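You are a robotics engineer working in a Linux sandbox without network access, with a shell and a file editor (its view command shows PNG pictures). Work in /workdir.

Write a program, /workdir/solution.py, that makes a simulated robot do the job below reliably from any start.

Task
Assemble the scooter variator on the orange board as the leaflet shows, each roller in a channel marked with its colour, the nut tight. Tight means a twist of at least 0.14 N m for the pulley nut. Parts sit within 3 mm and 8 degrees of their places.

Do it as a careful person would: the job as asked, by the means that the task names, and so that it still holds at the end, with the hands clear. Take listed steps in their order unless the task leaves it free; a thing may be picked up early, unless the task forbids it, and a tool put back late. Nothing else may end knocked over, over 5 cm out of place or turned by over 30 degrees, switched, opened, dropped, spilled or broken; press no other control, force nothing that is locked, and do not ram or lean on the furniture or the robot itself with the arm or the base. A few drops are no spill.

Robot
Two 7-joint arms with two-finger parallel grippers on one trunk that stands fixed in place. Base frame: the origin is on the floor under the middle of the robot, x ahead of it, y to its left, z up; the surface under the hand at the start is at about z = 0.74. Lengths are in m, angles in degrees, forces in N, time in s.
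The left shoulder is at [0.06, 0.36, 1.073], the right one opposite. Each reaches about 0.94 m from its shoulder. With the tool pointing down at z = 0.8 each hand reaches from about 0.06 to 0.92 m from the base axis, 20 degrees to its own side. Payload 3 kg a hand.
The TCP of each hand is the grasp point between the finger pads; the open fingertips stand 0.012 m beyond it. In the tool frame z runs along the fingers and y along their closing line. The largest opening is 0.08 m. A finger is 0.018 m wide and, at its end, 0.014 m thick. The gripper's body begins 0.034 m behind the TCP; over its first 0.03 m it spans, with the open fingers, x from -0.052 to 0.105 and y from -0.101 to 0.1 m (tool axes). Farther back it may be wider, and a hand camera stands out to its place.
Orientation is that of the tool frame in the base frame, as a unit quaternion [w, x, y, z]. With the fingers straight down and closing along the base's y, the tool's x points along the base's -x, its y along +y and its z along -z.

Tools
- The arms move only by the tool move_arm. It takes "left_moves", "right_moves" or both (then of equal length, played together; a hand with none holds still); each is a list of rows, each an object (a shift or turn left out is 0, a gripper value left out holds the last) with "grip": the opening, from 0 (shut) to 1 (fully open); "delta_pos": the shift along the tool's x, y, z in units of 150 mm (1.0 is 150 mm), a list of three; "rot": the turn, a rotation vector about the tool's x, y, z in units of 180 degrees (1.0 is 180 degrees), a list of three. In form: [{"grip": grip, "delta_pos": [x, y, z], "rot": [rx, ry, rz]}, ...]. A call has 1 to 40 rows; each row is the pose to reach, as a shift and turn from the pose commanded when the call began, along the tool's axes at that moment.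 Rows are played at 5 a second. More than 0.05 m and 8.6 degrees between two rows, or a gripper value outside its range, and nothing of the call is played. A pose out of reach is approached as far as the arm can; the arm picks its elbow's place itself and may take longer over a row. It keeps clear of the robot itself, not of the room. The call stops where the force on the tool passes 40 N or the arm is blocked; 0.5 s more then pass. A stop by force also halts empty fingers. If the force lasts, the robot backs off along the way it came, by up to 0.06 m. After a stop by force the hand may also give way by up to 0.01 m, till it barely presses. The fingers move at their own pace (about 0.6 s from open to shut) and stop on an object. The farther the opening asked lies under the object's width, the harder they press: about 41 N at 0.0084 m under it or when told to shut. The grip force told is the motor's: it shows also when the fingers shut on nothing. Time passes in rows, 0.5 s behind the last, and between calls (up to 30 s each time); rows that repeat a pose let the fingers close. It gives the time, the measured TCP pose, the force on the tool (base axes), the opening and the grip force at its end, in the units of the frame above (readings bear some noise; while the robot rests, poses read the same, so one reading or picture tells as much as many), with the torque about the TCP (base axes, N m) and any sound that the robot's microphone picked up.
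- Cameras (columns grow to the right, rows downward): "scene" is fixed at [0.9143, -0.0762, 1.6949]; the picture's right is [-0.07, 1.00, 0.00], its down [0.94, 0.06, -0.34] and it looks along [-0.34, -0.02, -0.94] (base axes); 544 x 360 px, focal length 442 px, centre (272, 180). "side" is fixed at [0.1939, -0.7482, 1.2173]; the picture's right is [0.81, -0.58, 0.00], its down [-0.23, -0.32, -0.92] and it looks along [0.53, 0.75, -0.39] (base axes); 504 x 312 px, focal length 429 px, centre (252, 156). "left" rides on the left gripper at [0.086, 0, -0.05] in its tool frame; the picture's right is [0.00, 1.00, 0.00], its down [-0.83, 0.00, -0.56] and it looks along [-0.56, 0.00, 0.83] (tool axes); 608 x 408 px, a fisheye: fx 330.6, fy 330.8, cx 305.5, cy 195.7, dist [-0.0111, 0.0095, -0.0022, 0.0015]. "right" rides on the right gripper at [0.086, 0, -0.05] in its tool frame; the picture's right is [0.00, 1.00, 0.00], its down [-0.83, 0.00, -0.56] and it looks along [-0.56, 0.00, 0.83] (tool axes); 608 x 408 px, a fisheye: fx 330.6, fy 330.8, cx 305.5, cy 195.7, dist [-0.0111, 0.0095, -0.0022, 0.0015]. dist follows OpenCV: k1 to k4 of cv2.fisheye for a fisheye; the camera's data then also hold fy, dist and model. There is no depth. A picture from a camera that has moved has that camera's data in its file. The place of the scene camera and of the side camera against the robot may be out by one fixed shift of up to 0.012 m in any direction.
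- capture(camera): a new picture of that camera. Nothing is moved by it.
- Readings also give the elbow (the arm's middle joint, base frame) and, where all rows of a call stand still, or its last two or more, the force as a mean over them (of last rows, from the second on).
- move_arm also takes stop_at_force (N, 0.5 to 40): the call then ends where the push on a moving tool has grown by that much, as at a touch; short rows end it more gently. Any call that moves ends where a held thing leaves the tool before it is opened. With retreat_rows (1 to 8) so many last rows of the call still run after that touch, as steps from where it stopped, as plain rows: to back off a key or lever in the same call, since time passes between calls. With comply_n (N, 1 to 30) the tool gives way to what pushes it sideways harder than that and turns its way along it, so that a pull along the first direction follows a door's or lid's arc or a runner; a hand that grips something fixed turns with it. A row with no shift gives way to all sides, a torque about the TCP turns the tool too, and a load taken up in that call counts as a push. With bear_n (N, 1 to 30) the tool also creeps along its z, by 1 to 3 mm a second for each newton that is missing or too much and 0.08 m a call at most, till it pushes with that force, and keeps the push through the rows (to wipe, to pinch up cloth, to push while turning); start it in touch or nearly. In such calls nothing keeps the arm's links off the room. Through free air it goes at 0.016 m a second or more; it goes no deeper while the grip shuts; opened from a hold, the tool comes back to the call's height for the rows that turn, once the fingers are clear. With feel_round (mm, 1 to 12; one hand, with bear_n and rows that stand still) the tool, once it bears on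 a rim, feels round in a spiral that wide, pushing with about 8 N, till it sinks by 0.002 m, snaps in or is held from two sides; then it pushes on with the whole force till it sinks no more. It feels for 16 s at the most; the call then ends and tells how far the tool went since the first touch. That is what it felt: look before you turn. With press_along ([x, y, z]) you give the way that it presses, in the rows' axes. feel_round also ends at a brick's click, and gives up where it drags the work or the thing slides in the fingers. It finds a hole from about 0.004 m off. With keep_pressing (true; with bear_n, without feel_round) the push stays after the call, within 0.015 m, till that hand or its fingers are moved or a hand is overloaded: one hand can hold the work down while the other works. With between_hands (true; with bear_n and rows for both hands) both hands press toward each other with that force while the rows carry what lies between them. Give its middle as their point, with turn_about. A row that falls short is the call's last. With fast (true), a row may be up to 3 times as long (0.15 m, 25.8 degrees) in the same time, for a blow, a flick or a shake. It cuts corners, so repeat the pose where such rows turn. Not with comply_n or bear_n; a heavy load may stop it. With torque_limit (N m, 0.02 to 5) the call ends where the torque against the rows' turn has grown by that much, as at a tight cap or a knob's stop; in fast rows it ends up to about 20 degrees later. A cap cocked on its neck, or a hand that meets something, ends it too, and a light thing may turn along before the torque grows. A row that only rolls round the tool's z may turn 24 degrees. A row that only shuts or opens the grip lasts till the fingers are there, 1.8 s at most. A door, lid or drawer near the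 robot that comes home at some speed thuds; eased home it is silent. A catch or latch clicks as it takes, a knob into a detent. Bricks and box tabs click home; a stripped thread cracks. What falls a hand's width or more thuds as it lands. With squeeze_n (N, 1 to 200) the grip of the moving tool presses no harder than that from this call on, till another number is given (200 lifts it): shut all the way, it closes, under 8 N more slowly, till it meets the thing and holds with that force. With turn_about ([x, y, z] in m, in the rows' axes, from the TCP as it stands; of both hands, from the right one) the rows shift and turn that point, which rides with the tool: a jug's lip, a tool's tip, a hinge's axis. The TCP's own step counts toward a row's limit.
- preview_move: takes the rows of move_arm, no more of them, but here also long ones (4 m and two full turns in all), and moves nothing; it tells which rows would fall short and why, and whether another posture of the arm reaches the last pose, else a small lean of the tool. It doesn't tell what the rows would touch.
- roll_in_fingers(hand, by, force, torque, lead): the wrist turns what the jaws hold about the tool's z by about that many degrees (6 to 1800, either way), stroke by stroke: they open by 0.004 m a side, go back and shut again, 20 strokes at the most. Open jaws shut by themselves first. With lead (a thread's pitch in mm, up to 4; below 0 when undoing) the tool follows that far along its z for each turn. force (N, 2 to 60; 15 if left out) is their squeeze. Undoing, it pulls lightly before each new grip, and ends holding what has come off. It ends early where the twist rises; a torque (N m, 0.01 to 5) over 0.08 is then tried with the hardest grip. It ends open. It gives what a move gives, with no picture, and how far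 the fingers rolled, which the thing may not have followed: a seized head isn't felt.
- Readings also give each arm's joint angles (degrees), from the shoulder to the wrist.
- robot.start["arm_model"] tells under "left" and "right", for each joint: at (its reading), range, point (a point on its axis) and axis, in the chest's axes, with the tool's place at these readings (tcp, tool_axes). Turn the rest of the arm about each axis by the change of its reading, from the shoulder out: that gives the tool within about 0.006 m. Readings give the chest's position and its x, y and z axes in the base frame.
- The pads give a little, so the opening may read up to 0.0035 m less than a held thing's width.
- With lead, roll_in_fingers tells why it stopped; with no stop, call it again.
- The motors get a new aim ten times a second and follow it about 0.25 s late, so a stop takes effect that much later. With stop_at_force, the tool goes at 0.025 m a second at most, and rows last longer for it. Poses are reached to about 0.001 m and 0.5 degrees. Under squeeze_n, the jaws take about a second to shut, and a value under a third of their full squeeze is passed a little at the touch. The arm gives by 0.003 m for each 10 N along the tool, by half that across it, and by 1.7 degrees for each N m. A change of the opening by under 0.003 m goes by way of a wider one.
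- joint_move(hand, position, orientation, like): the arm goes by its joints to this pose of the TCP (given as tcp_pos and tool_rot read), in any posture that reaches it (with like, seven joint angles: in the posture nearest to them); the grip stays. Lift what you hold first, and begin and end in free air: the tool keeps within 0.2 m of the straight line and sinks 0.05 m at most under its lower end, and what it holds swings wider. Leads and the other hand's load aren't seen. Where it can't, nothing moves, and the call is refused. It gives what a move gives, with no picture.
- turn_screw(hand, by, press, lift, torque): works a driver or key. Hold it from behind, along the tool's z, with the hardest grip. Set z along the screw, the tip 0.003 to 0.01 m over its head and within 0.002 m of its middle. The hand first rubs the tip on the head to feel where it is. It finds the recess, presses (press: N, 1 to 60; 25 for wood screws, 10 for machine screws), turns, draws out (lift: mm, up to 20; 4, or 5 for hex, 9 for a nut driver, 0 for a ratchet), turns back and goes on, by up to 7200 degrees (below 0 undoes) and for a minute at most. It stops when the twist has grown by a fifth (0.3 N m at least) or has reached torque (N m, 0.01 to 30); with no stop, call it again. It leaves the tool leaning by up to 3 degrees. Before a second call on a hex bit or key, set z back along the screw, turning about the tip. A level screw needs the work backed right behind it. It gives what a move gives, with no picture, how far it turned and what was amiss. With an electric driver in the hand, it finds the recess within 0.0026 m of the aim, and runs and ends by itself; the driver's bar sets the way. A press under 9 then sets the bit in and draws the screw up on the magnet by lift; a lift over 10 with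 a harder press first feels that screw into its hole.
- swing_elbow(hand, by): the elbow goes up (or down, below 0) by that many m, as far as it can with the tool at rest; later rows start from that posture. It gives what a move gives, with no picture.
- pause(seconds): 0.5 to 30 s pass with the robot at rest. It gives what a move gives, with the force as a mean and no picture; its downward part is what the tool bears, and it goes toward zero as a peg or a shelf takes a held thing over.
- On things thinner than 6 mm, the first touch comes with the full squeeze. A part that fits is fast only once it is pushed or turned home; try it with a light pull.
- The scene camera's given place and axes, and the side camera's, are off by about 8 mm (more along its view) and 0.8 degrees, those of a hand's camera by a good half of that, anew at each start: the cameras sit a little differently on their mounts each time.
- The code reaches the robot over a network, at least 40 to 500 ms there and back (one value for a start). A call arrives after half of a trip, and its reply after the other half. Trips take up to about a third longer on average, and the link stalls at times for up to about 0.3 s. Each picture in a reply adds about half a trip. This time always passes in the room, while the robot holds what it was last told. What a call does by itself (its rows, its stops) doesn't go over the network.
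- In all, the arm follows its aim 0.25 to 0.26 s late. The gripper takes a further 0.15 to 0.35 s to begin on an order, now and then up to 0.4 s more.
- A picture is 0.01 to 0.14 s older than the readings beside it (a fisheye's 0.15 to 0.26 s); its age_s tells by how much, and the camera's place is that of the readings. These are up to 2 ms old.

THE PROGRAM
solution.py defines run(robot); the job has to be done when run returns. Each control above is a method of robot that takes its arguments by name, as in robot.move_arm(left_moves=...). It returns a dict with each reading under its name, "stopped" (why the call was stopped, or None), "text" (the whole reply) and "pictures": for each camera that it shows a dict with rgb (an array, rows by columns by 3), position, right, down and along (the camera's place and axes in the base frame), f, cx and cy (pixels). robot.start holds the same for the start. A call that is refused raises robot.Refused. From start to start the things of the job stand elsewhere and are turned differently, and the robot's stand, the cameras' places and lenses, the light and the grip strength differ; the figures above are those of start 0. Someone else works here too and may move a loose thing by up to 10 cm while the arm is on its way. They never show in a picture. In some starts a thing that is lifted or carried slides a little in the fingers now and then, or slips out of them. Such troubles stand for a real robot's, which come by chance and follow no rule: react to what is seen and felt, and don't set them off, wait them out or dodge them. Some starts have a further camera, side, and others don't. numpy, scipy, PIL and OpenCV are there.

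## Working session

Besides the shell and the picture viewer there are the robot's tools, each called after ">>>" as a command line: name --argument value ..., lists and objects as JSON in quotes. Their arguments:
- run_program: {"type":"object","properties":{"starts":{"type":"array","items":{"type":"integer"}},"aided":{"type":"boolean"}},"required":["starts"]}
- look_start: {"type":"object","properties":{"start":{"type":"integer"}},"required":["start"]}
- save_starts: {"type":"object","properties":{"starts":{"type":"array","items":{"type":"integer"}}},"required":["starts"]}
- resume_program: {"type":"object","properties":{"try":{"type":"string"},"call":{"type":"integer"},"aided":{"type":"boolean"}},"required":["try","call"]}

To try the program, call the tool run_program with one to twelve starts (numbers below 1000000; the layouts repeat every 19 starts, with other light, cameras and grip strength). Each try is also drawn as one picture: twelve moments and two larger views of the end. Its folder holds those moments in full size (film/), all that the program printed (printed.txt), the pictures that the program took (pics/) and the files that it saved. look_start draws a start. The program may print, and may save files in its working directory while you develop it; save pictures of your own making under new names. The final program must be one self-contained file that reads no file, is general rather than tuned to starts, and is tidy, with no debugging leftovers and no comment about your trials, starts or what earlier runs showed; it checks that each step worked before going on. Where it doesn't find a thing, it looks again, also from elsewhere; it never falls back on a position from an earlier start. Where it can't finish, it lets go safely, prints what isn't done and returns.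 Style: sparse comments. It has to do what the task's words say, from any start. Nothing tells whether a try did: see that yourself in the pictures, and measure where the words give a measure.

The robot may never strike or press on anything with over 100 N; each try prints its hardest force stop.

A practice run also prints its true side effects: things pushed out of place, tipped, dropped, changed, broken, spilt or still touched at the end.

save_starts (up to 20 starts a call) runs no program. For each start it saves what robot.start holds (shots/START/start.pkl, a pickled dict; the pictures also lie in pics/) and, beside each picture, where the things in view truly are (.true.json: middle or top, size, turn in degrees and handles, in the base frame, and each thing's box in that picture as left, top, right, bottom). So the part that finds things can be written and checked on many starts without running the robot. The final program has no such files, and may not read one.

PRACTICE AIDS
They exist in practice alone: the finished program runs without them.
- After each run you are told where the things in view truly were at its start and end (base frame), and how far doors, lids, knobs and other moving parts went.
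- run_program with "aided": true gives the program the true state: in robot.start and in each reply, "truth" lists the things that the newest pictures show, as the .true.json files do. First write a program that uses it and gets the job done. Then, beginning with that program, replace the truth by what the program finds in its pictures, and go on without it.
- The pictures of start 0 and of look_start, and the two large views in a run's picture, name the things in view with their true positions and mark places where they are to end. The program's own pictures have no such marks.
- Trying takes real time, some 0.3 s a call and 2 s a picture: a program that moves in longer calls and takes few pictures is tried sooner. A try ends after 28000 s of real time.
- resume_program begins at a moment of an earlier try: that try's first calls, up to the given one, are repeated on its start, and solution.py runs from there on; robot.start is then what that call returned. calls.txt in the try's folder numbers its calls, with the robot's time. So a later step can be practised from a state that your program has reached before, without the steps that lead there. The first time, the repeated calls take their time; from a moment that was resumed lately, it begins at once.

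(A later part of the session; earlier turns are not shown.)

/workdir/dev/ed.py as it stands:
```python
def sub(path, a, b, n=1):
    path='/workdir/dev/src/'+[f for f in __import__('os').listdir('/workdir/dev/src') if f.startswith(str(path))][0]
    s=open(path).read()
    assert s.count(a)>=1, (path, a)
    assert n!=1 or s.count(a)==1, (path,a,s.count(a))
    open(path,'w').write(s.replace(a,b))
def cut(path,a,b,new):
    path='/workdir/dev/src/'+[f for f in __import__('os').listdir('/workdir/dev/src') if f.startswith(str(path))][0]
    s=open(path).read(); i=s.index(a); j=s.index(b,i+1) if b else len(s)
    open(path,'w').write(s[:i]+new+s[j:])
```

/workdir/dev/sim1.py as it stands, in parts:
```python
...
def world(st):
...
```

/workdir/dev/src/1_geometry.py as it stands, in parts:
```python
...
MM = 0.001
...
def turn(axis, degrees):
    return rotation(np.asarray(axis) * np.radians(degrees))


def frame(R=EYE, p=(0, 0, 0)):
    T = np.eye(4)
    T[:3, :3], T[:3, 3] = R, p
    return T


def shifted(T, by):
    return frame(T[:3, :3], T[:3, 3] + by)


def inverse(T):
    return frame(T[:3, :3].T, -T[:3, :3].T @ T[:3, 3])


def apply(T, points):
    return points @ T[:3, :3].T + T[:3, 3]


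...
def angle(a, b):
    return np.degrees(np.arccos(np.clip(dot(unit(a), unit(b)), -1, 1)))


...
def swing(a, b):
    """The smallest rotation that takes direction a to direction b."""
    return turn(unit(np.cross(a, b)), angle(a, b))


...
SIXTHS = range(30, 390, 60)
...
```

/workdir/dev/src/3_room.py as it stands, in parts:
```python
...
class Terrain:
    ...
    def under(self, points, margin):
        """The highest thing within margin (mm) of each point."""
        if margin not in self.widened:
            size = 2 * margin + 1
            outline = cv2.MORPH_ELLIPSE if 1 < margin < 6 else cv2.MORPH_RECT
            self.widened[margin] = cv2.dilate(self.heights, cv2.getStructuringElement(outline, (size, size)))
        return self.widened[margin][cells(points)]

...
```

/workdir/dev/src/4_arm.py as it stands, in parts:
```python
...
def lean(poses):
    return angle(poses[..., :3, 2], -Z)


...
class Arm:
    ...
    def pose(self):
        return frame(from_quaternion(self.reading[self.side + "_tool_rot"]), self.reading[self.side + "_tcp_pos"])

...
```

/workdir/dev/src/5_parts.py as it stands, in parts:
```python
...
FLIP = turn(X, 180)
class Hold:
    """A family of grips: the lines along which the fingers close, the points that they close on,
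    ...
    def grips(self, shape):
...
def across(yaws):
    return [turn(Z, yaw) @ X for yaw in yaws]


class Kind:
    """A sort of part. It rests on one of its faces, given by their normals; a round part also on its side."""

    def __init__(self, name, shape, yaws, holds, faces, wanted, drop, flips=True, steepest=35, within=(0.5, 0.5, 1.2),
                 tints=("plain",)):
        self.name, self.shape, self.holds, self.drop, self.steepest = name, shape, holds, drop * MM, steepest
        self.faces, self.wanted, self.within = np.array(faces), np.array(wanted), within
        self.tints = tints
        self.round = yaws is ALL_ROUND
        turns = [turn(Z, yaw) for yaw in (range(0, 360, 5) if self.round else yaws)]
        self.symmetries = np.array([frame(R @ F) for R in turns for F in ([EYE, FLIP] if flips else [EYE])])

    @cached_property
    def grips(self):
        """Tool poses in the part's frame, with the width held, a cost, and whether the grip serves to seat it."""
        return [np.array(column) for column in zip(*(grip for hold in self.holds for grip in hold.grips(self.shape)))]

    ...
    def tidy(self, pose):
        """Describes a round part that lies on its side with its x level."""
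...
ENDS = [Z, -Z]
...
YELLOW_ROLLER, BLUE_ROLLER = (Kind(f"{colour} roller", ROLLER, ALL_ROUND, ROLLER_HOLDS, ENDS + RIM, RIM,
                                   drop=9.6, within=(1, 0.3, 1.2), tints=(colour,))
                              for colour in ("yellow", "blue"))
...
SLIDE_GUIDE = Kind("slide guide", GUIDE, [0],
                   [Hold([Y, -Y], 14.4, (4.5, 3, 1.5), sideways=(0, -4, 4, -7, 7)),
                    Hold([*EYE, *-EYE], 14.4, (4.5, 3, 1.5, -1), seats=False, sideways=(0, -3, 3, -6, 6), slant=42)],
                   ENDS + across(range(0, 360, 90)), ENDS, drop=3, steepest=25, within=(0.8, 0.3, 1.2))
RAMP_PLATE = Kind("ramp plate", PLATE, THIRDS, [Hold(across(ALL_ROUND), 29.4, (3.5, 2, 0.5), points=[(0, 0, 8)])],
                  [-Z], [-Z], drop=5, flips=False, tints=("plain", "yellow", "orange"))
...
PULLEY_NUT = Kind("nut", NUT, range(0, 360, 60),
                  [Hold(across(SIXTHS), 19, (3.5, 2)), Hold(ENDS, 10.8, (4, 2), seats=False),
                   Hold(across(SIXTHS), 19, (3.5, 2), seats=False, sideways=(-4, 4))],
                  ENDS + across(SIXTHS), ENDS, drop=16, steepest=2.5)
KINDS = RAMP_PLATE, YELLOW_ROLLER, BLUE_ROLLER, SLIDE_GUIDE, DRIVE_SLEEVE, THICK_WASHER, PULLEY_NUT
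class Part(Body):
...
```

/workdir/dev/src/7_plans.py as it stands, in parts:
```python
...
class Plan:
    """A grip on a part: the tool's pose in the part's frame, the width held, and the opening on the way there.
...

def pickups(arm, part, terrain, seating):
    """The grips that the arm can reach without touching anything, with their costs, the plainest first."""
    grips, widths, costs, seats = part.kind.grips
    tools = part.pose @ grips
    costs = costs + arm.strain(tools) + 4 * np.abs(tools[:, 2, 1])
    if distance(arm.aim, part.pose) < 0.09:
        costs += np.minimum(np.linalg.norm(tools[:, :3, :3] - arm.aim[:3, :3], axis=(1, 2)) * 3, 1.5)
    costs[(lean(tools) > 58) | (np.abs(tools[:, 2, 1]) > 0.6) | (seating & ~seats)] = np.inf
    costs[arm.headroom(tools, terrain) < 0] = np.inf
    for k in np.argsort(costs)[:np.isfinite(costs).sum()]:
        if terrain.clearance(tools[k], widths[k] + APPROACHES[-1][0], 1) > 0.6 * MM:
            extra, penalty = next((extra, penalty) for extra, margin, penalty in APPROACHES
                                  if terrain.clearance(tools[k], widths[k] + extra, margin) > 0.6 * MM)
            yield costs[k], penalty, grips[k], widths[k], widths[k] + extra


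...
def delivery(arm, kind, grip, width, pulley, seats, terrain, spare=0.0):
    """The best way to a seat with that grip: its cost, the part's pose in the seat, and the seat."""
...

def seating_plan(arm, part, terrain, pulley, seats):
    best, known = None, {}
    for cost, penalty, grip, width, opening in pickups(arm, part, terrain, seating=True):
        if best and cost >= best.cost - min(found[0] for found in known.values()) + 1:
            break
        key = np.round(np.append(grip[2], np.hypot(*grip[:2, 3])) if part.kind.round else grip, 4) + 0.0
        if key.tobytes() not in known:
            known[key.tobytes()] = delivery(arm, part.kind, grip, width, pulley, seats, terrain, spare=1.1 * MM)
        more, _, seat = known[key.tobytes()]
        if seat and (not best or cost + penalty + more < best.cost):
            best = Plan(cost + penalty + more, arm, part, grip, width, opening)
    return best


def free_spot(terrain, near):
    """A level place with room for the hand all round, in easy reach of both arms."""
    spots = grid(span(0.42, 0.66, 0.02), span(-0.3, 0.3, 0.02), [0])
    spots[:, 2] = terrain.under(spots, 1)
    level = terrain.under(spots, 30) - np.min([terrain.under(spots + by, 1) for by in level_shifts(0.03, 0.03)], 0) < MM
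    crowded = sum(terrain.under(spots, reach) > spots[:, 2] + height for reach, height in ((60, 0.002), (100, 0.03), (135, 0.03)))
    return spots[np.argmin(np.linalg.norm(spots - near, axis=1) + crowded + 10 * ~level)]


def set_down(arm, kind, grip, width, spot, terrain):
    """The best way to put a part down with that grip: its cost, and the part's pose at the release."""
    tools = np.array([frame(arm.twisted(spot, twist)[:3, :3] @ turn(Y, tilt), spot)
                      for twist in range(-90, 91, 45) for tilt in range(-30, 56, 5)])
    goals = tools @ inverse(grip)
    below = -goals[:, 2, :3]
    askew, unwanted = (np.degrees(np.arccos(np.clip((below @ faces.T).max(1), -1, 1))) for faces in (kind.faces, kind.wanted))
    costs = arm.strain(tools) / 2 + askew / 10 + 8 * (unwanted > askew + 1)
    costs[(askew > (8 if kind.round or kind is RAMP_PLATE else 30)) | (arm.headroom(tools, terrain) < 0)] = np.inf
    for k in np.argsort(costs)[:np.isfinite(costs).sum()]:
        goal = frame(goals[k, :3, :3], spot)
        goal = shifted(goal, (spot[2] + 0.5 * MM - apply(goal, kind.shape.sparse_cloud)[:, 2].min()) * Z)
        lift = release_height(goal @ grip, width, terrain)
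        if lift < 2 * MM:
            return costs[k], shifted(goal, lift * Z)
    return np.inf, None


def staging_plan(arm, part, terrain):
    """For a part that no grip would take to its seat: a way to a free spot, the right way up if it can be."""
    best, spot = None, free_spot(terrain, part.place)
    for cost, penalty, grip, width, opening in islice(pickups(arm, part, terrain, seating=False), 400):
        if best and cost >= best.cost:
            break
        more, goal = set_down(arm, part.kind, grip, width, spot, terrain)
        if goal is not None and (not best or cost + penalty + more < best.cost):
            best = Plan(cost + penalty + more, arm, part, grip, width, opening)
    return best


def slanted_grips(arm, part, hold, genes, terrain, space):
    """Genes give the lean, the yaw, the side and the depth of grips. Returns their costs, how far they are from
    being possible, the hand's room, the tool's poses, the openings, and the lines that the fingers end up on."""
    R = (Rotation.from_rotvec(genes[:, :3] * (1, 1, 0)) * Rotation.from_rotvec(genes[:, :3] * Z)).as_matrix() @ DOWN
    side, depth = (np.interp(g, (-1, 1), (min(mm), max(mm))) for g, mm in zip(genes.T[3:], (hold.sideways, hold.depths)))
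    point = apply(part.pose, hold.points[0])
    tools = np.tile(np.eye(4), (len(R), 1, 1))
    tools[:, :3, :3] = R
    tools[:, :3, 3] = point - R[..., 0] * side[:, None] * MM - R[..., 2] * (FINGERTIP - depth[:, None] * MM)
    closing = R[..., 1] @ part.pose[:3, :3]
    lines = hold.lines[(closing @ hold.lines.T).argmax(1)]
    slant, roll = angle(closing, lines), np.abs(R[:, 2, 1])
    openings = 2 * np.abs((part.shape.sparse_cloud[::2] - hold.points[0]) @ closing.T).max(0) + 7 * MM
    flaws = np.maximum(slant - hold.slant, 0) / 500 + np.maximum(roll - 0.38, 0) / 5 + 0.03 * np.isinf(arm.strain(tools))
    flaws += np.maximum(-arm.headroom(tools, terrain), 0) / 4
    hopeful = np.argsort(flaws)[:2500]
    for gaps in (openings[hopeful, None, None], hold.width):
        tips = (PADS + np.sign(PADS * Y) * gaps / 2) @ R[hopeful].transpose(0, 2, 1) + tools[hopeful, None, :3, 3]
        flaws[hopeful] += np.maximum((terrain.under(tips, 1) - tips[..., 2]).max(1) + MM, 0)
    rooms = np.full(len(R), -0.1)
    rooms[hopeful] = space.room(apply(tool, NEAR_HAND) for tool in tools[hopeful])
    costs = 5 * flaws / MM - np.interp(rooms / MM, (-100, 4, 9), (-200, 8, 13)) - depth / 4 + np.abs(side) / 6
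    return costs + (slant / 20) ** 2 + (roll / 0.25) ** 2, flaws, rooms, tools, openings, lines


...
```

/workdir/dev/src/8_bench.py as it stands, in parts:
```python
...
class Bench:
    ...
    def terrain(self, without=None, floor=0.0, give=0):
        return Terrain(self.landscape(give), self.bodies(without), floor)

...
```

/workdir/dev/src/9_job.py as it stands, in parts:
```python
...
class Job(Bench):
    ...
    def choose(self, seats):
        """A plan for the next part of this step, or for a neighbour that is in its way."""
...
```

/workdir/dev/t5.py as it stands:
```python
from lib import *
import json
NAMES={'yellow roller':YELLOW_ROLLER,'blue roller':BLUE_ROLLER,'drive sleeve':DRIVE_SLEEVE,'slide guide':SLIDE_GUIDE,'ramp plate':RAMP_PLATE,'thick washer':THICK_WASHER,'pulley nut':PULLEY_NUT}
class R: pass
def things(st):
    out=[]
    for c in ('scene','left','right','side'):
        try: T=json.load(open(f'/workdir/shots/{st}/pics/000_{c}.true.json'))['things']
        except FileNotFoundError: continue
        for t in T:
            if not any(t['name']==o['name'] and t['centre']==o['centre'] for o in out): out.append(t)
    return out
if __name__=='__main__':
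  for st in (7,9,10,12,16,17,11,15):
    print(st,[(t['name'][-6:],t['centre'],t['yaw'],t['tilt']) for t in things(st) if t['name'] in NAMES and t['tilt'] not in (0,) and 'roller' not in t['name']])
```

```bash
cd /workdir/dev; cat ed.py; cat w6.py; cat sim1.py | head -70; sed -n 1,318p src/1_geometry.py | grep -nE "^(ROLLER|GUIDE|NUT|WASHER|SLEEVE|PLATE|PULLEY|DRUM|STAND|BOARD|MARK|SHAFT|TABLE|HOLDERS)" 
```

```text
def sub(path, a, b, n=1):
    path='/workdir/dev/src/'+[f for f in __import__('os').listdir('/workdir/dev/src') if f.startswith(str(path))][0]
    s=open(path).read()
    assert s.count(a)>=1, (path, a)
    assert n!=1 or s.count(a)==1, (path,a,s.count(a))
    open(path,'w').write(s.replace(a,b))
def cut(path,a,b,new):
    path='/workdir/dev/src/'+[f for f in __import__('os').listdir('/workdir/dev/src') if f.startswith(str(path))][0]
    s=open(path).read(); i=s.index(a); j=s.index(b,i+1) if b else len(s)
    open(path,'w').write(s[:i]+new+s[j:])
from lib import *
from collections import Counter
def setup(run):
    D=pickle.load(open(f'/workdir/runs/{run}/views.pkl','rb'))
    n=next(i for i,d in enumerate(D) if d['board'] is not None)
    V=views2(run,range(n+1)); b=bench(V[n]); b.loose=[]; V=V[:n]
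    if run=='020_start24': V=V[14:]
    T={}
    for d in D[:n+25]:
        for t in d['truth'] or []:
            if 'centre' in t and t['name'].split()[-1] in('roller','sleeve','guide','plate','washer','nut'):
                c=np.array(t['centre'])
                if all(np.linalg.norm(c-x)>.012 for x in T.get(t['name'],[])): T.setdefault(t['name'],[]).append(c)
    P=[Body(PULLEY,b.pulley)]; leaf=find_leaflet(V,b.board,P)
    pairs=[V[2:4][::-1],V[4:6][::-1],V[9:11],V[11:13]]
    b.ground,b.clutter=fixtures(b.board,leaf),background(pairs,b.pulley,leaf)
    return b,V,T
if __name__=='__main__':
  for run in sys.argv[1:]:
    b,V,T=setup(run); t=time.time(); L=sorted(b.leads(V,WORKSPACE,45),key=lambda l:-l.promise)
    out=[]
    for n,cs in T.items():
        for c in cs:
            k=[i for i,l in enumerate(L) if np.linalg.norm((l.place-c)[:2])<(.03 if 'plate' in n else .016)]
            if not k or k[0]>14: out.append(f"{n}{np.round(c[:2]*1000)} rank {k[:1]} p={L[k[0]].promise if k else 0:.2f}")
    print(run,len(L),sum(map(len,T.values())),f'{time.time()-t:.0f}s',out,flush=True)
from lib import *
from t5 import things,NAMES
def part_of(t):
    k=NAMES[t['name']]; c=np.array(t['centre']); R=turn(Z,t['yaw']+(30 if k is RAMP_PLATE else 0))
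    if k is RAMP_PLATE: c[2]-=.0065
    if t['tilt']>60: R=R@turn(X,90)
    return Part(k,k.tidy(frame(R,c)))
def world(st):
    class R: start=pickle.load(open(f'/workdir/shots/{st}/start.pkl','rb'))
    b=Job(R); T=things(st)
    for a in b.arms: a.aim=a.rest
    for t in T:
        if t['name'] in NAMES: b.loose.append(part_of(t))
        if t['name']=='variator pulley': b.pulley=frame(turn(Z,t['yaw']+270),np.array(t['centre'])-.052*Z)
        if t['name']=='thick washer': b.board=frame(EYE,(t['centre'][0]+.085,t['centre'][1]+.19,BOARD_TOP))
    g=grid(FLOOR_PLAN.xs,FLOOR_PLAN.ys).reshape(*FLOOR_PLAN.shape,2); B=b.board[:2,3]
    lf=[t for t in T if 'leaflet' in t['name'] or 'card' in t['name'] or 'sheet' in t['name']]; lf=[t for t in lf if abs(t['centre'][1]-B[1])<.2]
    c=lf[0]['centre'][:2] if lf else B+(.27,0)
    h=(g[...,0]-(c[0]-.096)+.008)*1.37; b.ground[:]=np.where((np.abs(g[...,1]-c[1])<.225)&(h>.032),TABLE+np.minimum(h,.27),TABLE)
    d=np.hypot((g[...,0]-B[0]-.128)/.11,(g[...,1]-B[1]-.40)/.085); b.ground[:]=np.maximum(b.ground,np.where(d<1,TABLE+.11*np.minimum(1,np.sqrt(np.maximum(1-d*d,0))*1.6+.3),TABLE))
    b.clutter=b.ground; b.ground=fixtures(b.board,None); L=b.loose; b.loose=[]
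    for p in L: b.add(p)
    b.steps=make_seats([330,90,210,30,150,270]); return b
def play(b):
    out=[]
    for step in b.steps:
        for n in range(10):
            seats=[s for s in step if not s.filled]
            if not seats: break
            try: p=b.choose(seats)
            except Trouble as e: out.append(f'FAIL {step[0].kind.name} {e.place*1000}'); seats[0].filled=True; continue
            b.loose.remove(p.part); k=p.part.kind; seat=None; held=inverse(p.grip)
            if k is step[0].kind and (k is not PULLEY_NUT or abs(held[0,3])<1.8*MM): _,goal,seat=delivery(p.arm,k,p.grip,p.width,b.pulley,seats,b.terrain())
            tag=f"{k.name.split()[0][0] if 'roller' in k.name else k.name.split()[-1][:2]}{p.arm.side[0].upper()}{lean(p.part.pose@p.grip):.0f}/{p.cost:.0f}"+('!' if p.opening-p.width<.006 else '')
            if seat: seat.filled=True; out.append(tag)
            else:
                T=b.terrain(); s=free_spot(T,p.part.place); _,goal=set_down(p.arm,k,p.grip,p.width,s,T)
                if goal is None: out.append('NOSET'); goal=shifted(p.part.pose,(s-p.part.place)*(1,1,0))
                f=k.faces[(k.faces@-goal[2,:3]).argmax()]; goal=frame(swing(goal[:3,:3]@f,-Z)@goal[:3,:3],goal[:3,3]); goal=shifted(goal,(s[2]-apply(goal,k.shape.sparse_cloud)[:,2].min())*Z)
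                b.loose.append(Part(k,k.tidy(goal))); out.append('STAGE:'+tag)
        else: out.append('LOOP')
    return out
if __name__=='__main__':
    for st in map(int,sys.argv[1:]):
        t=time.time(); print(st,*play(world(st)),f'{time.time()-t:.0f}s',flush=True)
18:TABLE = 0.74
19:BOARD_TOP = TABLE + 0.012
233:MARK = frame(turn(Y, -37.6), (53 * MM, 0, 63.3 * MM))
234:SHAFT_TOP = 104 * MM
235:STAND = Shape([Box((-60, 60), (-67.5, 67.5), (0, 16))])
236:DRUM = Tube(0, 64.9, 45, 60)
297:BOARD_CORNERS = [(135, 290), (-135, 290), (-135, -290), (135, -290)]
299:HOLDERS = np.array([(x, y, 11) for x, y in CRADLES + [(-85, -190)]]) * MM
300:PULLEY, GUIDE, PLATE, NUT, BOARD = pulley_shape(), guide_shape(), plate_shape(), nut_shape(), board_shape()
```

```bash
cd /workdir/dev; sed -n 170,318p src/1_geometry.py
```

```text
class Shape:
    """Solids for sight lines and clearance, sharp edges, and barrels (radius, bottom, top) for outlines."""

    def __init__(self, solids, edges=(np.zeros((0, 6)),), barrels=()):
        self.solids, self.edges, self.barrels = solids, np.vstack(edges), barrels

    @cached_property
    def cloud(self):
        return np.vstack([s.cloud(1.2 * MM) for s in self.solids]).astype(np.float32)

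    @cached_property
    def sparse_cloud(self):
        return np.vstack([s.cloud(4 * MM) for s in self.solids])

    @cached_property
    def radius(self):
        return np.linalg.norm(self.sparse_cloud, axis=1).max()

    @cached_property
    def spheres(self):
        """The middles and radii of spheres that hold the solids."""
        corners = np.array([(cloud.min(0), cloud.max(0)) for cloud in (s.cloud(4 * MM) for s in self.solids)])
        return corners.mean(1), np.linalg.norm(corners[:, 1] - corners[:, 0], axis=1) / 2 + MM

    def hides(self, pose, points, eye, grow):
        back = inverse(pose)
        points, eye = apply(back, points), apply(back, eye)
        middles, radii = self.spheres
        sight = unit(points[0] - eye)
        aside = [np.linalg.norm(rays - np.outer(rays @ sight, sight), axis=1) for rays in (points - eye, middles - eye)]
        hidden = np.zeros(len(points), bool)
        for k in np.nonzero(aside[1] < radii + aside[0].max())[0]:
            hidden |= self.solids[k].blocks(points, eye, grow)
        return hidden

    def outline(self, pose, eye):
        """The edges that the shape itself leaves in sight of the eye, in the base frame."""
        local = apply(inverse(pose), eye)
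        edges = [self.edges]
        for r, bottom, top in self.barrels:
            if np.hypot(*local[:2]) > 2 * r * MM:
                for side in (1, -1):
                    a = np.arctan2(local[1], local[0]) + side * np.arccos(r * MM / np.hypot(*local[:2]))
                    x, y = r * np.cos(a), r * np.sin(a)
                    edges.append(line((x, y, bottom), (x, y, top), max(2.5, (top - bottom) / 10)))
        edges = placed(np.vstack(edges), pose)
        return edges[~self.hides(pose, edges[:, :3], eye, -0.15 * MM)]


def ring(inner, outer, half):
    edges = [circle(r, z) for r in (inner, outer) for z in (-half, half)]
    return Shape([Tube(inner, outer, -half, half)], edges, [(outer, -half, half)])


def roller_shape():
    edges = [circle(r, side * z) for r, z in ((3.6, 9), (8, 9), (11.1, 8.6)) for side in (1, -1)]
    return Shape([Tube(3.6, 11.5, -8, 8), Tube(3.6, 10.6, -9, 9)], edges, [(11.5, -8, 8)])


THIRDS = (0, 120, 240)
SIXTHS = range(30, 390, 60)
MARK = frame(turn(Y, -37.6), (53 * MM, 0, 63.3 * MM))
SHAFT_TOP = 104 * MM
STAND = Shape([Box((-60, 60), (-67.5, 67.5), (0, 16))])
DRUM = Tube(0, 64.9, 45, 60)


def pulley_shape():
    """The origin is under the middle of the stand, and x points to the rib that is square to it."""
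    channel = [placed(circle(4.6, 0), MARK)]
    rib = [line((43, -7.2, 73), (43, 7.2, 73), 4), line((52, 0, 90), (64, 0, 90), 4)]
    for s in (1, -1):
        channel += [line((20, s * 10.2, 60), (48, s * 10.2, 60), 4), line((50, s * 10.2, 61), (61, s * 10.2, 69.3), 4)]
        rib += [line((44, s * 7.2, 72), (64, s * 7.2, 72), 4)]
        rib += [line((r, s * 2.1, 73), (r, s * 2.1, 87), 4) for r in (51, 64)]
    edges = [circle(64.9, 70, 4), circle(61.9, 70, 4), circle(19, 62, 4), circle(13.3, 62, 4), circle(5.3, 104, 3),
             circle(64.9, 45, 8), around(channel, SIXTHS), around(rib, THIRDS),
             polygon([(60, 67.5), (-60, 67.5), (-60, -67.5), (60, -67.5)], 16, 8)]
    solids = STAND.solids + [DRUM, Tube(61.9, 64.9, 60, 70), Tube(13.3, 19, 60, 62),
                             Tube(0, 6.9, 60, 102.5), Tube(0, 5.3, 102.5, 104)]
    for yaw in THIRDS:
        solids += [Box((43, 64), (-7.2, 7.2), (60, 71.5), yaw), Box((43, 44), (-7.2, 7.2), (71.5, 74.3), yaw),
                   Box((51, 64), (-2.1, 2.1), (71.5, 89), yaw)]
    return Shape(solids, edges, [(6.9, 64, 100)])


def guide_shape():
    """The slot opens toward +x."""
    corners = [(-6.6, -7.2), (6.6, -7.2), (6.6, -2.7), (-0.9, -2.7), (-0.9, 2.7), (6.6, 2.7), (6.6, 7.2), (-6.6, 7.2)]
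    solids = [Box((-6.6, -0.9), (-7.2, 7.2), (-7.5, 7.5))]
    solids += [Box((-6.6, 6.6), (s * 2.7, s * 7.2), (-7.5, 7.5)) for s in (1, -1)]
    return Shape(solids, [prism(corners, -7.5, 7.5)])


def plate_shape():
    """The origin is in the middle of the underside, and x points to a notch."""
    rim = circle(58.5, 3, 4)
    notch = [line((43.9, -7.8, 3), (43.9, 7.8, 3), 2)] + [line((43.9, y, 3), (55.5, y, 3), 2) for y in (-7.8, 7.8)]
    edges = [rim[np.abs((bearing(X, rim[:, :3], Z) + 60) % 120 - 60) > 11], around(notch, THIRDS), circle(14.7, 13), circle(7.3, 13)]
    return Shape([Tube(7.3, 58.5, 0, 3), Tube(7.3, 14.7, 3, 13)], edges, [(14.7, 4, 12)])


def nut_shape():
    """x points to a corner."""
    corners = [(10.85 * np.cos(a), 10.85 * np.sin(a)) for a in np.arange(6) * np.pi / 3]
    return Shape([Tube(7.05, 9.5, -5.4, 5.4)] + [Box((7.05, 9.4), (-5.4, 5.4), (-5.4, 5.4), yaw) for yaw in SIXTHS],
                 [prism(corners, -5.4, 5.4), circle(7.05, 5.4), circle(7.05, -5.4)])


def board_shape():
    """The origin is in the middle of the top face, the long side runs along y; with its pegs, rails and cradles."""
    solids = [Box((-90, -80), (-130, -120), (0, 14)), Box((-89, -81), (-254, -246), (0, 5)),
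              Box((-104, -66), (-194.5, -185.5), (0, 9))]
    solids += [Box((3, 87), (y - 3, y + 3), (0, 9)) for y in (-200, -150)]
    solids += [Box((x + s - 2.5, x + s + 2.5), (y - 11, y + 11), (0, 3)) for x, y in CRADLES for s in (-10, 10)]
    return Shape(solids, [polygon(BOARD_CORNERS, 0, 8)])


def leaflet_shape():
    """The origin is in the middle of the foot; z runs up the sheet, which leans back."""
    rules = [line((0, -210, z), (0, 210, z), 10) for z in (8, 102, 189, 276, 308)]
    rules += [line((0, y, z), (0, y, 276), 8) for y, z in ((-210, 8), (-101, 102), (0, 16), (101, 102), (210, 8))]
    return Shape([Box((0, 3), (-210, 210), (0, 308))], rules)


BOARD_CORNERS = [(135, 290), (-135, 290), (-135, -290), (135, -290)]
CRADLES = list(product((-70, 0), (129, 187, 245)))
HOLDERS = np.array([(x, y, 11) for x, y in CRADLES + [(-85, -190)]]) * MM
PULLEY, GUIDE, PLATE, NUT, BOARD = pulley_shape(), guide_shape(), plate_shape(), nut_shape(), board_shape()
LEAFLET, ROLLER, SLEEVE, WASHER = leaflet_shape(), roller_shape(), ring(7.9, 12, 22), ring(7.7, 14.4, 1.5)


def fingers(gap):
    half = gap / MM / 2
    return Shape([box for s in (1, -1) for box in (
        Box((-9, 9), (s * half, s * (half + 14)), (-7, 12)),
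        Box((-10, 10), (s * half, s * (half + 20)), (-18, -7)),
        Box((-10.5, 10.5), (s * (half + 4), s * (half + 27)), (-36, -18)))])


class Body:
    def __init__(self, shape, pose):
        self.shape, self.pose = shape, pose

    @property
    def place(self):
        return self.pose[:3, 3]
```

```bash
cd /workdir/dev; cp -r src src_024; python3 - <<'E'
from ed import *
sub(7,'def pickups(arm, part, terrain, seating):\n    """The grips that','def pickups(arm, part, terrain, allowed):\n    """The allowed grips that')
sub(7,"grips, widths, costs, seats = part.kind.grips","grips, widths, costs, _ = part.kind.grips")
sub(7,"| (seating & ~seats)]","| ~allowed]")
cut(7,"def seating_plan","def free_spot",'''def cheapest_plan(arm, part, terrain, allowed, onward):
    """The plan that costs least, with what onward(grip, width) adds for the way after the pickup."""
    best, known = None, {}
    for cost, penalty, grip, width, opening in pickups(arm, part, terrain, allowed):
        if best and cost >= best.cost - min(known.values()) + 1:
            break
        key = np.append(grip[2], np.hypot(*grip[:2, 3])) if part.kind.round else grip
        key = tuple(np.round(key, 4).ravel())
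        if key not in known:
            known[key] = onward(grip, width)
        if cost + penalty + known[key] < (best.cost if best else np.inf):
            best = Plan(cost + penalty + known[key], arm, part, grip, width, opening)
    return best


def seating_plan(arm, part, terrain, pulley, seats):
    def onward(grip, width):
        return delivery(arm, part.kind, grip, width, pulley, seats, terrain, spare=1.1 * MM)[0]

    return cheapest_plan(arm, part, terrain, part.kind.grips[3], onward)


''')
sub(7,"costs[(askew > (8 if kind.round or kind is RAMP_PLATE else 30)) |","costs[(askew > kind.topples) |")
cut(7,"def staging_plan","def slanted_grips",'''def staging_plan(arm, part, terrain):
    """For a part that no grip would take to its seat: a way to a free spot, the right way up if it can be."""
    def onward(grip, width):
        return set_down(arm, kind, grip, width, spot, terrain)[0]

    kind, spot = part.kind, free_spot(terrain, part.place)
    below = kind.grips[0][:, :3, :3] @ np.transpose([turn(Y, -tilt) @ Z for tilt in range(-25, 46, 5)])
    righting = (kind.wanted @ below).max((1, 2)) > np.cos(np.radians(kind.topples))
    return cheapest_plan(arm, part, terrain, righting, onward) or cheapest_plan(arm, part, terrain, ~righting, onward)


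''')
sub(5,'''    """A sort of part. It rests on one of its faces, given by their normals; a round part also on its side."""

    def __init__(self, name, shape, yaws, holds, faces, wanted, drop, flips=True, steepest=35, within=(0.5, 0.5, 1.2),
                 tints=("plain",)):''','''    """A sort of part. It rests on one of its faces, given by their normals, and topples onto it from so many
    degrees; the wanted faces are those from which it can be taken to its seat."""

    def __init__(self, name, shape, yaws, holds, faces, wanted, drop, flips=True, steepest=35, topples=8,
                 within=(0.5, 0.5, 1.2), tints=("plain",)):''')
sub(5,"        self.tints = tints\n","        self.topples, self.tints = topples, tints\n")
sub(5,"drop=9.6, within","drop=9.6, topples=22, within")
sub(5,"drop=3, steepest=25,","drop=3, steepest=25, topples=30,")
sub(5,"drop=16, steepest=2.5)","drop=16, steepest=2.5, topples=30)")
E
head -17 src/1_geometry.py
cat > z1.py <<'E'
# completeness: each kind in each resting pose -> seat
from sim1 import *
def chain(b,step,part):
    out=[]; b.loose=[part]
    for n in range(4):
        seats=[s for s in step if not s.filled]
        try: p=b.choose(seats)
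        except Trouble as e: return out+['FAIL']
        b.loose.remove(p.part); k=p.part.kind; seat=None; held=inverse(p.grip)
        if p.room is None and (k is not PULLEY_NUT or abs(held[0,3])<1.8*MM): _,goal,seat=delivery(p.arm,k,p.grip,p.width,b.pulley,seats,b.terrain())
        tag=f"{p.arm.side[0].upper()}{lean(p.part.pose@p.grip):.0f}/{p.cost:.0f}"+('!' if p.opening-p.width<.006 else '')+('c' if p.room else '')
        if seat: return out+[tag]
        T=b.terrain(); s=free_spot(T,p.part.place); _,goal=set_down(p.arm,k,p.grip,p.width,s,T)
        if goal is None: out.append('NOSET'); goal=shifted(p.part.pose,(s-p.part.place)*(1,1,0))
        f=k.faces[(k.faces@-goal[2,:3]).argmax()]; ask=angle(goal[:3,:3]@f,-Z); tl=lean(goal@p.grip)
        goal=frame(swing(goal[:3,:3]@f,-Z)@goal[:3,:3],goal[:3,3]); goal=shifted(goal,(s[2]-apply(goal,k.shape.sparse_cloud)[:,2].min())*Z)
        b.loose.append(Part(k,k.tidy(goal))); out.append(f'{tag}>{tl:.0f}a{ask:.0f}')
    return out+['LOOP']
if __name__=='__main__':
  rng=np.random.default_rng(0)
  for st in map(int,sys.argv[2:]):
    b=world(st)
    for i,step in enumerate(b.steps):
        k=step[0].kind
        for s in step[:-1]: s.filled=True
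        if i!=1 and k is not RAMP_PLATE:
            faces=[Z,X] if k.round and len(k.faces)>2 else [Z] if k.round else [Z,X,-X,Y] if k is SLIDE_GUIDE else [Z,k.faces[2]]
            for f in faces:
                res=[];t=time.time()
                for n in range(int(sys.argv[1])):
                    b.loose=[]; T=b.terrain()
                    while True:
                        p=np.array([rng.uniform(.5,.8),rng.uniform(-.3,.3),0]); p[2]=T.under(p,0)
                        if T.under(p,25)<p[2]+.001 and p[2]<.76 and np.linalg.norm((p-b.hub)[:2])>.13: break
                    R=turn(Z,rng.uniform(0,360))@(FLIP if f[2]>.99 else swing(f,-Z)); P=frame(R,p); P=shifted(P,(p[2]-apply(P,k.shape.sparse_cloud)[:,2].min())*Z)
                    res.append(' '.join(chain(b,step,Part(k,k.tidy(P)))))
                print(st,k.name,np.round(f,1),' | '.join(res),f'{time.time()-t:.0f}s',flush=True)
        step[-1].filled=True
E
(python3 z1.py 4 0 > z1_0.txt 2>&1 &) ; timeout 550 python3 z1.py 4 3; cat z1_0.txt
```

```text
"""Assembles a scooter variator: rollers, sleeve, slide guides, ramp plate, washer and nut.

Every part is found in the hand cameras' pictures by fitting its edges, and is checked in the
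fingers and again in its seat. Poses are 4 x 4 matrices in metres; shapes are drawn in millimetres.
"""
from collections import Counter
from contextlib import suppress
from functools import cached_property, lru_cache
from itertools import islice, product

import cv2
import numpy as np
from scipy import ndimage
from scipy.spatial.transform import Rotation

MM = 0.001
X, Y, Z = EYE = np.eye(3)
3 yellow roller [0. 0. 1.] R30/5>50a10 R0/1 | R30/7>50a10 R0/1 | R30/7>50a10 R0/1 | L30/5>50a10 R0/1 10s
3 yellow roller [1. 0. 0.] L10/1 | L0/1 | L0/1 | R0/1 2s
3 drive sleeve [0. 0. 1.] R0/2 | L20/4 | R0/2 | R0/2 5s
3 drive sleeve [1. 0. 0.] L0/0>5a0 L30/13 | R0/0>0a0 R30/12 | R30/14 | L10/0>5a0 R30/12 9s
3 slide guide [0. 0. 1.] L0/0 | L0/0 | R0/1 | R0/0>0a0 R0/1 7s
3 slide guide [1. 0. 0.] R20/5>50a20 R0/1 | R20/5>50a20 R0/1 | L20/6>45a25 L0/0 | L30/6>45a15 R0/0 11s
3 slide guide [-1. -0. -0.] R20/6>50a20 R0/0 | L15/-7c>10a9 L20/9>45a25 L0/2 | L0/8>0a0 L40/6>30a20 L0/0 | L0/8>0a0 L40/6>30a20 L0/0 26s
3 slide guide [0. 1. 0.] R20/6>50a20 R0/0 | L10/8>10a0 L20/6>45a25 L0/0 | R20/10>20a0 R20/9>20a0 L40/7>30a20 L0/2 | R20/5>50a20 R0/0 13s
3 washer [0. 0. 1.] L0/1 | R0/1 | R0/1 | R0/1 4s
3 nut [0. 0. 1.] L0/0 | L10/2>10a0 L0/0 | L0/0 | R0/0 4s
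3 nut [0.9 0.5 0. ] L0/8>0a0 L10/8>10a0 L10/8>10a0 L10/8>10a0 LOOP | L0/8>0a0 L10/8>10a0 L10/8>10a0 L10/8>10a0 LOOP | L20/-10c>15a9 L10/8>10a0 L10/8>10a0 L10/8>10a0 LOOP | L27/-6c>25a2 L10/8>10a0 L10/8>10a0 L10/8>10a0 LOOP 116s
0 yellow roller [0. 0. 1.] R30/7>50a10 R0/1 | L30/6>50a10 R0/1 | L30/8>40a20 R20/3 | L30/6>50a10 R0/1 10s
0 yellow roller [1. 0. 0.] R0/1 | L0/0>0a0 L0/0>0a0 L0/0>0a0 L0/0>0a0 LOOP | R0/1 | R0/1 12s
0 drive sleeve [0. 0. 1.] R20/4 | R0/2 | R0/2 | R0/2 8s
0 drive sleeve [1. 0. 0.] L40/11 | L40/11 | R40/14 | L20/2>20a0 R30/16 4s
0 slide guide [0. 0. 1.] R10/1 | R10/1 | R10/1 | R10/1 5s
0 slide guide [1. 0. 0.] L20/5>50a20 R10/1 | L10/8>10a0 L40/7>30a20 L0/0>0a0 L0/0>0a0 LOOP | L20/8>45a25 L0/0>0a0 L0/0>0a0 L0/0>0a0 LOOP | R40/8>25a25 R10/1 36s
0 slide guide [-1. -0. -0.] L20/5>45a25 L0/0>0a0 L0/0>0a0 L0/0>0a0 LOOP | L30/13>30a0 L20/6>45a25 L0/0>0a0 L0/0>0a0 LOOP | L40/6>30a20 R20/2 | L40/6>30a20 R10/1 41s
0 slide guide [0. 1. 0.] L40/9>30a20 L0/0>0a0 L0/0>0a0 L0/0>0a0 LOOP | L20/6>45a25 R20/3 | L20/5>50a20 R10/1 | L20/5>45a25 R10/1 17s
0 washer [0. 0. 1.] R0/1 | L0/1>0a0 L0/1>0a0 L0/1>0a0 L0/1>0a0 LOOP | R0/1 | R0/1 10s
0 nut [0. 0. 1.] R0/1 | R0/0 | R0/0 | L0/0>0a0 L0/0>0a0 L0/0>0a0 L0/0>0a0 LOOP 9s
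0 nut [0.9 0.5 0. ] R0/8>0a0 R0/8>0a0 R0/8>0a0 R0/8>0a0 LOOP | L0/8>0a0 L0/8>0a0 L0/8>0a0 L0/8>0a0 LOOP | L0/8>0a0 L0/8>0a0 L0/8>0a0 L0/8>0a0 LOOP | L25/-8c>20a6 L0/8>0a0 L0/8>0a0 L0/8>0a0 LOOP 36s
```

```bash
cd /workdir/dev; python3 - <<'E'
from ed import *
sub(1,"from itertools import islice, product","from itertools import product")
sub(5,'''                  [Hold(across(SIXTHS), 19, (3.5, 2)), Hold(ENDS, 10.8, (4, 2), seats=False),
                   Hold(across(SIXTHS), 19, (3.5, 2), seats=False, sideways=(-4, 4))],''','''                  [Hold(across(SIXTHS), 19, (3.5, 2)), Hold(ENDS, 10.8, (4, 2), seats=False),
                   Hold(across(SIXTHS), 19, (3.5, 2), seats=False, sideways=(-4, 4)),
                   Hold(across(range(0, 360, 60)), 21.7, (6, 4, 2), seats=False)],''')
sub(7,'''    return spots[np.argmin(np.linalg.norm(spots - near, axis=1) + crowded + 10 * ~level)]''','''    remote = np.hypot(spots[:, 0], np.abs(spots[:, 1]) + 0.36) > 0.75
    return spots[np.argmin(np.linalg.norm(spots - near, axis=1) + crowded + 4 * remote + 10 * ~level)]''')
E
(timeout 570 python3 z1.py 6 0 7 > z1_0.txt 2>&1 &) ; timeout 570 python3 z1.py 6 3 12; sleep 5; cat z1_0.txt
```

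```text
3 yellow roller [0. 0. 1.] R30/5>50a10 R0/1 | R30/7>50a10 R0/1 | R30/7>50a10 R0/1 | L30/5>50a10 R0/1 | R30/6>50a10 R0/1 | L30/6>40a20 R0/1 13s
3 yellow roller [1. 0. 0.] L0/1 | R0/1 | R30/3 | L37/-13c>35a1 L10/1 | R0/1 | R10/1 16s
3 drive sleeve [0. 0. 1.] L0/2 | R0/2 | L0/2 | L10/2 | L0/2 | L0/2 14s
3 drive sleeve [1. 0. 0.] R30/13 | R0/0>0a0 R30/12 | R30/13 | R30/12 | R30/13 | R30/13 5s
3 slide guide [0. 0. 1.] R20/2 | L17/-9c>10a12 R0/0 | L10/0>10a0 R0/1 | L10/0>10a0 R0/1 | R10/1>10a0 R0/1 | L0/2 22s
3 slide guide [1. 0. 0.] R20/6>50a20 R10/1 | R20/6>50a20 R0/1 | L20/5>50a20 R0/0 | R0/8>0a0 R40/6>25a25 R0/0 | R20/7>50a20 R0/1 | R20/6>50a20 R0/1 19s
3 slide guide [-1. -0. -0.] L20/5>50a20 R0/1 | L20/7>50a20 R0/1 | L20/5>45a25 R0/1 | R20/5>50a20 R0/0 | L10/8>10a0 R20/6>45a25 R0/0 | L20/6>45a25 R0/1 18s
3 slide guide [0. 1. 0.] L7/-10c>5a7 R20/5>45a25 R0/0 | R20/10>20a0 R20/6>50a20 R0/1 | L40/14>40a0 R20/6>50a20 R0/0 | R20/6>50a20 R0/1 | R10/8>10a0 R20/6>50a20 R0/0 | R20/6>50a20 R0/0 35s
3 washer [0. 0. 1.] L6/-12c>5a3 R0/1 | L0/1 | L0/1 | L0/1 | R0/1 | L0/2 11s
3 nut [0. 0. 1.] R0/0 | R0/0 | L0/0 | R0/0 | L0/0 | L0/0 3s
3 nut [0.9 0.5 0. ] L26/-14c>45a19 R0/0 | R20/6>45a25 R0/0 | R20/5>45a25 R0/0 | R0/8>0a0 R40/6>25a25 R0/0 | R20/6>45a25 R0/0 | L20/5>45a25 R0/0 29s
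12 yellow roller [0. 0. 1.] L50/8>20a20 R0/2 | L30/5>50a10 L10/2 | L30/6>50a10 L0/2 | L30/6>50a10 L0/2 | R30/5>50a10 R10/2 | R30/5>50a10 R10/2 12s
12 yellow roller [1. 0. 0.] L0/2 | L0/2 | L0/2 | L0/2 | L0/2 | R0/1 2s
12 drive sleeve [0. 0. 1.] L10/2 | R0/2 | R0/2 | R0/2 | R0/2 | R0/2 12s
12 drive sleeve [1. 0. 0.] R40/13! | L5/-15c>5a5 L30/15 | L30/16 | L30/15 | L10/0>5a0 R30/13 | L0/0>0a0 R30/13 23s
12 slide guide [0. 0. 1.] R0/0 | L0/0>0a0 R0/0 | L20/2 | R0/0 | R0/0 | R10/3 6s
12 slide guide [1. 0. 0.] L20/5>50a20 R0/0 | L20/7>50a20 R0/0 | L20/5>50a20 R0/0 | R20/5>50a20 R0/1 | L20/5>50a20 R0/0 | L30/7>40a20 R0/0 18s
12 slide guide [-1. -0. -0.] L20/5>50a20 R0/0 | R20/6>50a20 R0/0 | R30/5>50a10 R10/1 | R30/7>50a10 R10/1 | R20/5>50a20 R10/1 | L20/6>50a20 R0/0 17s
12 slide guide [0. 1. 0.] L20/5>50a20 R0/0 | L40/7>25a25 R0/0 | L0/8>0a0 L20/5>50a20 R0/1 | L20/6>50a20 R0/0 | R20/5>50a20 R10/1 | L20/6>50a20 R0/0 19s
12 washer [0. 0. 1.] L0/1 | L0/1 | R0/1 | R0/1 | L0/1 | R0/1 5s
12 nut [0. 0. 1.] R0/0 | L0/1 | R0/0 | R0/0 | R0/0 | L10/1>10a0 R0/0 4s
12 nut [0.9 0.5 0. ] R20/5>45a25 R0/0 | L20/5>45a25 R0/0 | R20/5>45a25 R0/0 | L20/6>45a25 R0/0 | L20/9>20a0 R20/5>45a25 R0/0 | R20/6>45a25 R0/0 12s
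0 yellow roller [0. 0. 1.] R30/7>50a10 R10/2 | L30/6>50a10 R0/1 | L30/8>50a10 R0/1 | L30/6>50a10 R0/1 | R30/7>50a10 R0/1 | L30/6>50a10 R0/1 13s
0 yellow roller [1. 0. 0.] R0/1 | R0/1 | R20/3 | R0/1 | R0/1 | R0/1 3s
0 drive sleeve [0. 0. 1.] R0/2 | R0/2 | L20/4 | L20/5 | R0/2 | R0/2 10s
0 drive sleeve [1. 0. 0.] L0/0>0a0 L40/12 | L40/12 | L40/13 | L10/0>0a0 L40/11 | R30/16 | R30/16 8s
0 slide guide [0. 0. 1.] L0/0>0a0 R10/1 | L30/5>30a0 R10/1 | R0/4 | L0/0>0a0 L0/0>0a0 L0/0>0a0 L0/0>0a0 LOOP | L10/2>10a0 R10/1 | L10/1>10a0 L0/0>0a0 R10/1 33s
0 slide guide [1. 0. 0.] L20/6>50a20 R10/1 | R20/5>50a20 L0/0>0a0 R10/1 | L20/5>50a20 R10/1 | L20/5>50a20 R10/1 | L20/5>50a20 R10/1 | L20/5>50a20 R10/1 28s
0 slide guide [-1. -0. -0.] L20/5>50a20 L0/0>0a0 L0/0>0a0 L0/0>0a0 LOOP | R20/6>50a20 R0/1 | R20/5>50a20 R10/1 | L20/6>50a20 L0/0>0a0 R10/1 | R20/5>50a20 R0/2 | R20/6>50a20 R10/1 34s
0 slide guide [0. 1. 0.] R20/5>45a25 R10/1 | L40/9>25a25 R10/1 | L10/8>10a0 R20/5>50a20 R10/2 | L20/5>50a20 R10/1 | L20/5>45a25 R10/1 | L20/6>45a25 R10/1 15s
0 washer [0. 0. 1.] FAIL | L0/1>0a0 R0/1 | R0/2 | R0/1 | R0/1 | L0/1>0a0 R0/1 51s
0 nut [0. 0. 1.] R0/0 | L0/0>0a0 R0/0 | R0/1 | R0/0 | L0/0>0a0 R0/0 | R0/0 9s
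0 nut [0.9 0.5 0. ] R20/5>45a25 R0/0 | R20/6>45a25 R0/0 | L20/5>45a25 R0/0 | L20/6>45a25 R0/0 | L20/5>45a25 R0/0 | L20/5>45a25 R0/0 9s
7 yellow roller [0. 0. 1.] L30/5>50a10 R0/1 | L50/8>20a20 R0/1 | R30/7>50a10 R0/1 | L30/6>50a10 R0/1 | R30/5>50a10 R10/2 | R30/5>50a10 R10/2 11s
7 yellow roller [1. 0. 0.] L0/1 | L0/1 | L0/1 | R0/1 | R0/1 | L0/1 2s
7 drive sleeve [0. 0. 1.] L0/2 | L0/2 | R0/2 | L0/2 | R0/2 | R0/2 10s
7 drive sleeve [1. 0. 0.] L10/0>5a0 L30/16 | R0/0>0a0 L30/16 | R30/16 | R30/16 | R30/15 | R30/16 9s
7 slide guide [0. 0. 1.] R0/3 | L0/0 | L10/1 | R10/0>10a0 L10/1 | L0/0 | R10/0>10a0 L0/0 11s
7 slide guide [1. 0. 0.] R20/5>50a20 L10/1 | R20/5>50a20 L10/1 | L20/6>50a20 L0/0 | R20/5>50a20 L10/1 | R20/5>50a20 L10/1 | R20/5>50a20 L10/1 17s
7 slide guide [-1. -0. -0.] L20/7>50a20 L10/1 | R20/6>50a20 L0/0 | L20/5>50a20 L10/1 | R20/6>50a20 L0/0 | L20/5>50a20 L10/1 | R20/5>50a20 L0/0 19s
7 slide guide [0. 1. 0.] R20/5>50a20 L0/0 | L20/6>50a20 L0/1 | L20/5>50a20 L0/1 | L20/5>50a20 L10/0 | L20/5>50a20 L0/0 | R20/6>50a20 L0/0 15s
7 washer [0. 0. 1.] R0/1 | R0/1 | R0/1 | L0/1 | R0/1 | R0/1 4s
7 nut [0. 0. 1.] R10/2>10a0 R0/0 | L0/0 | L0/0 | R0/0 | R0/0 | R0/0 3s
```

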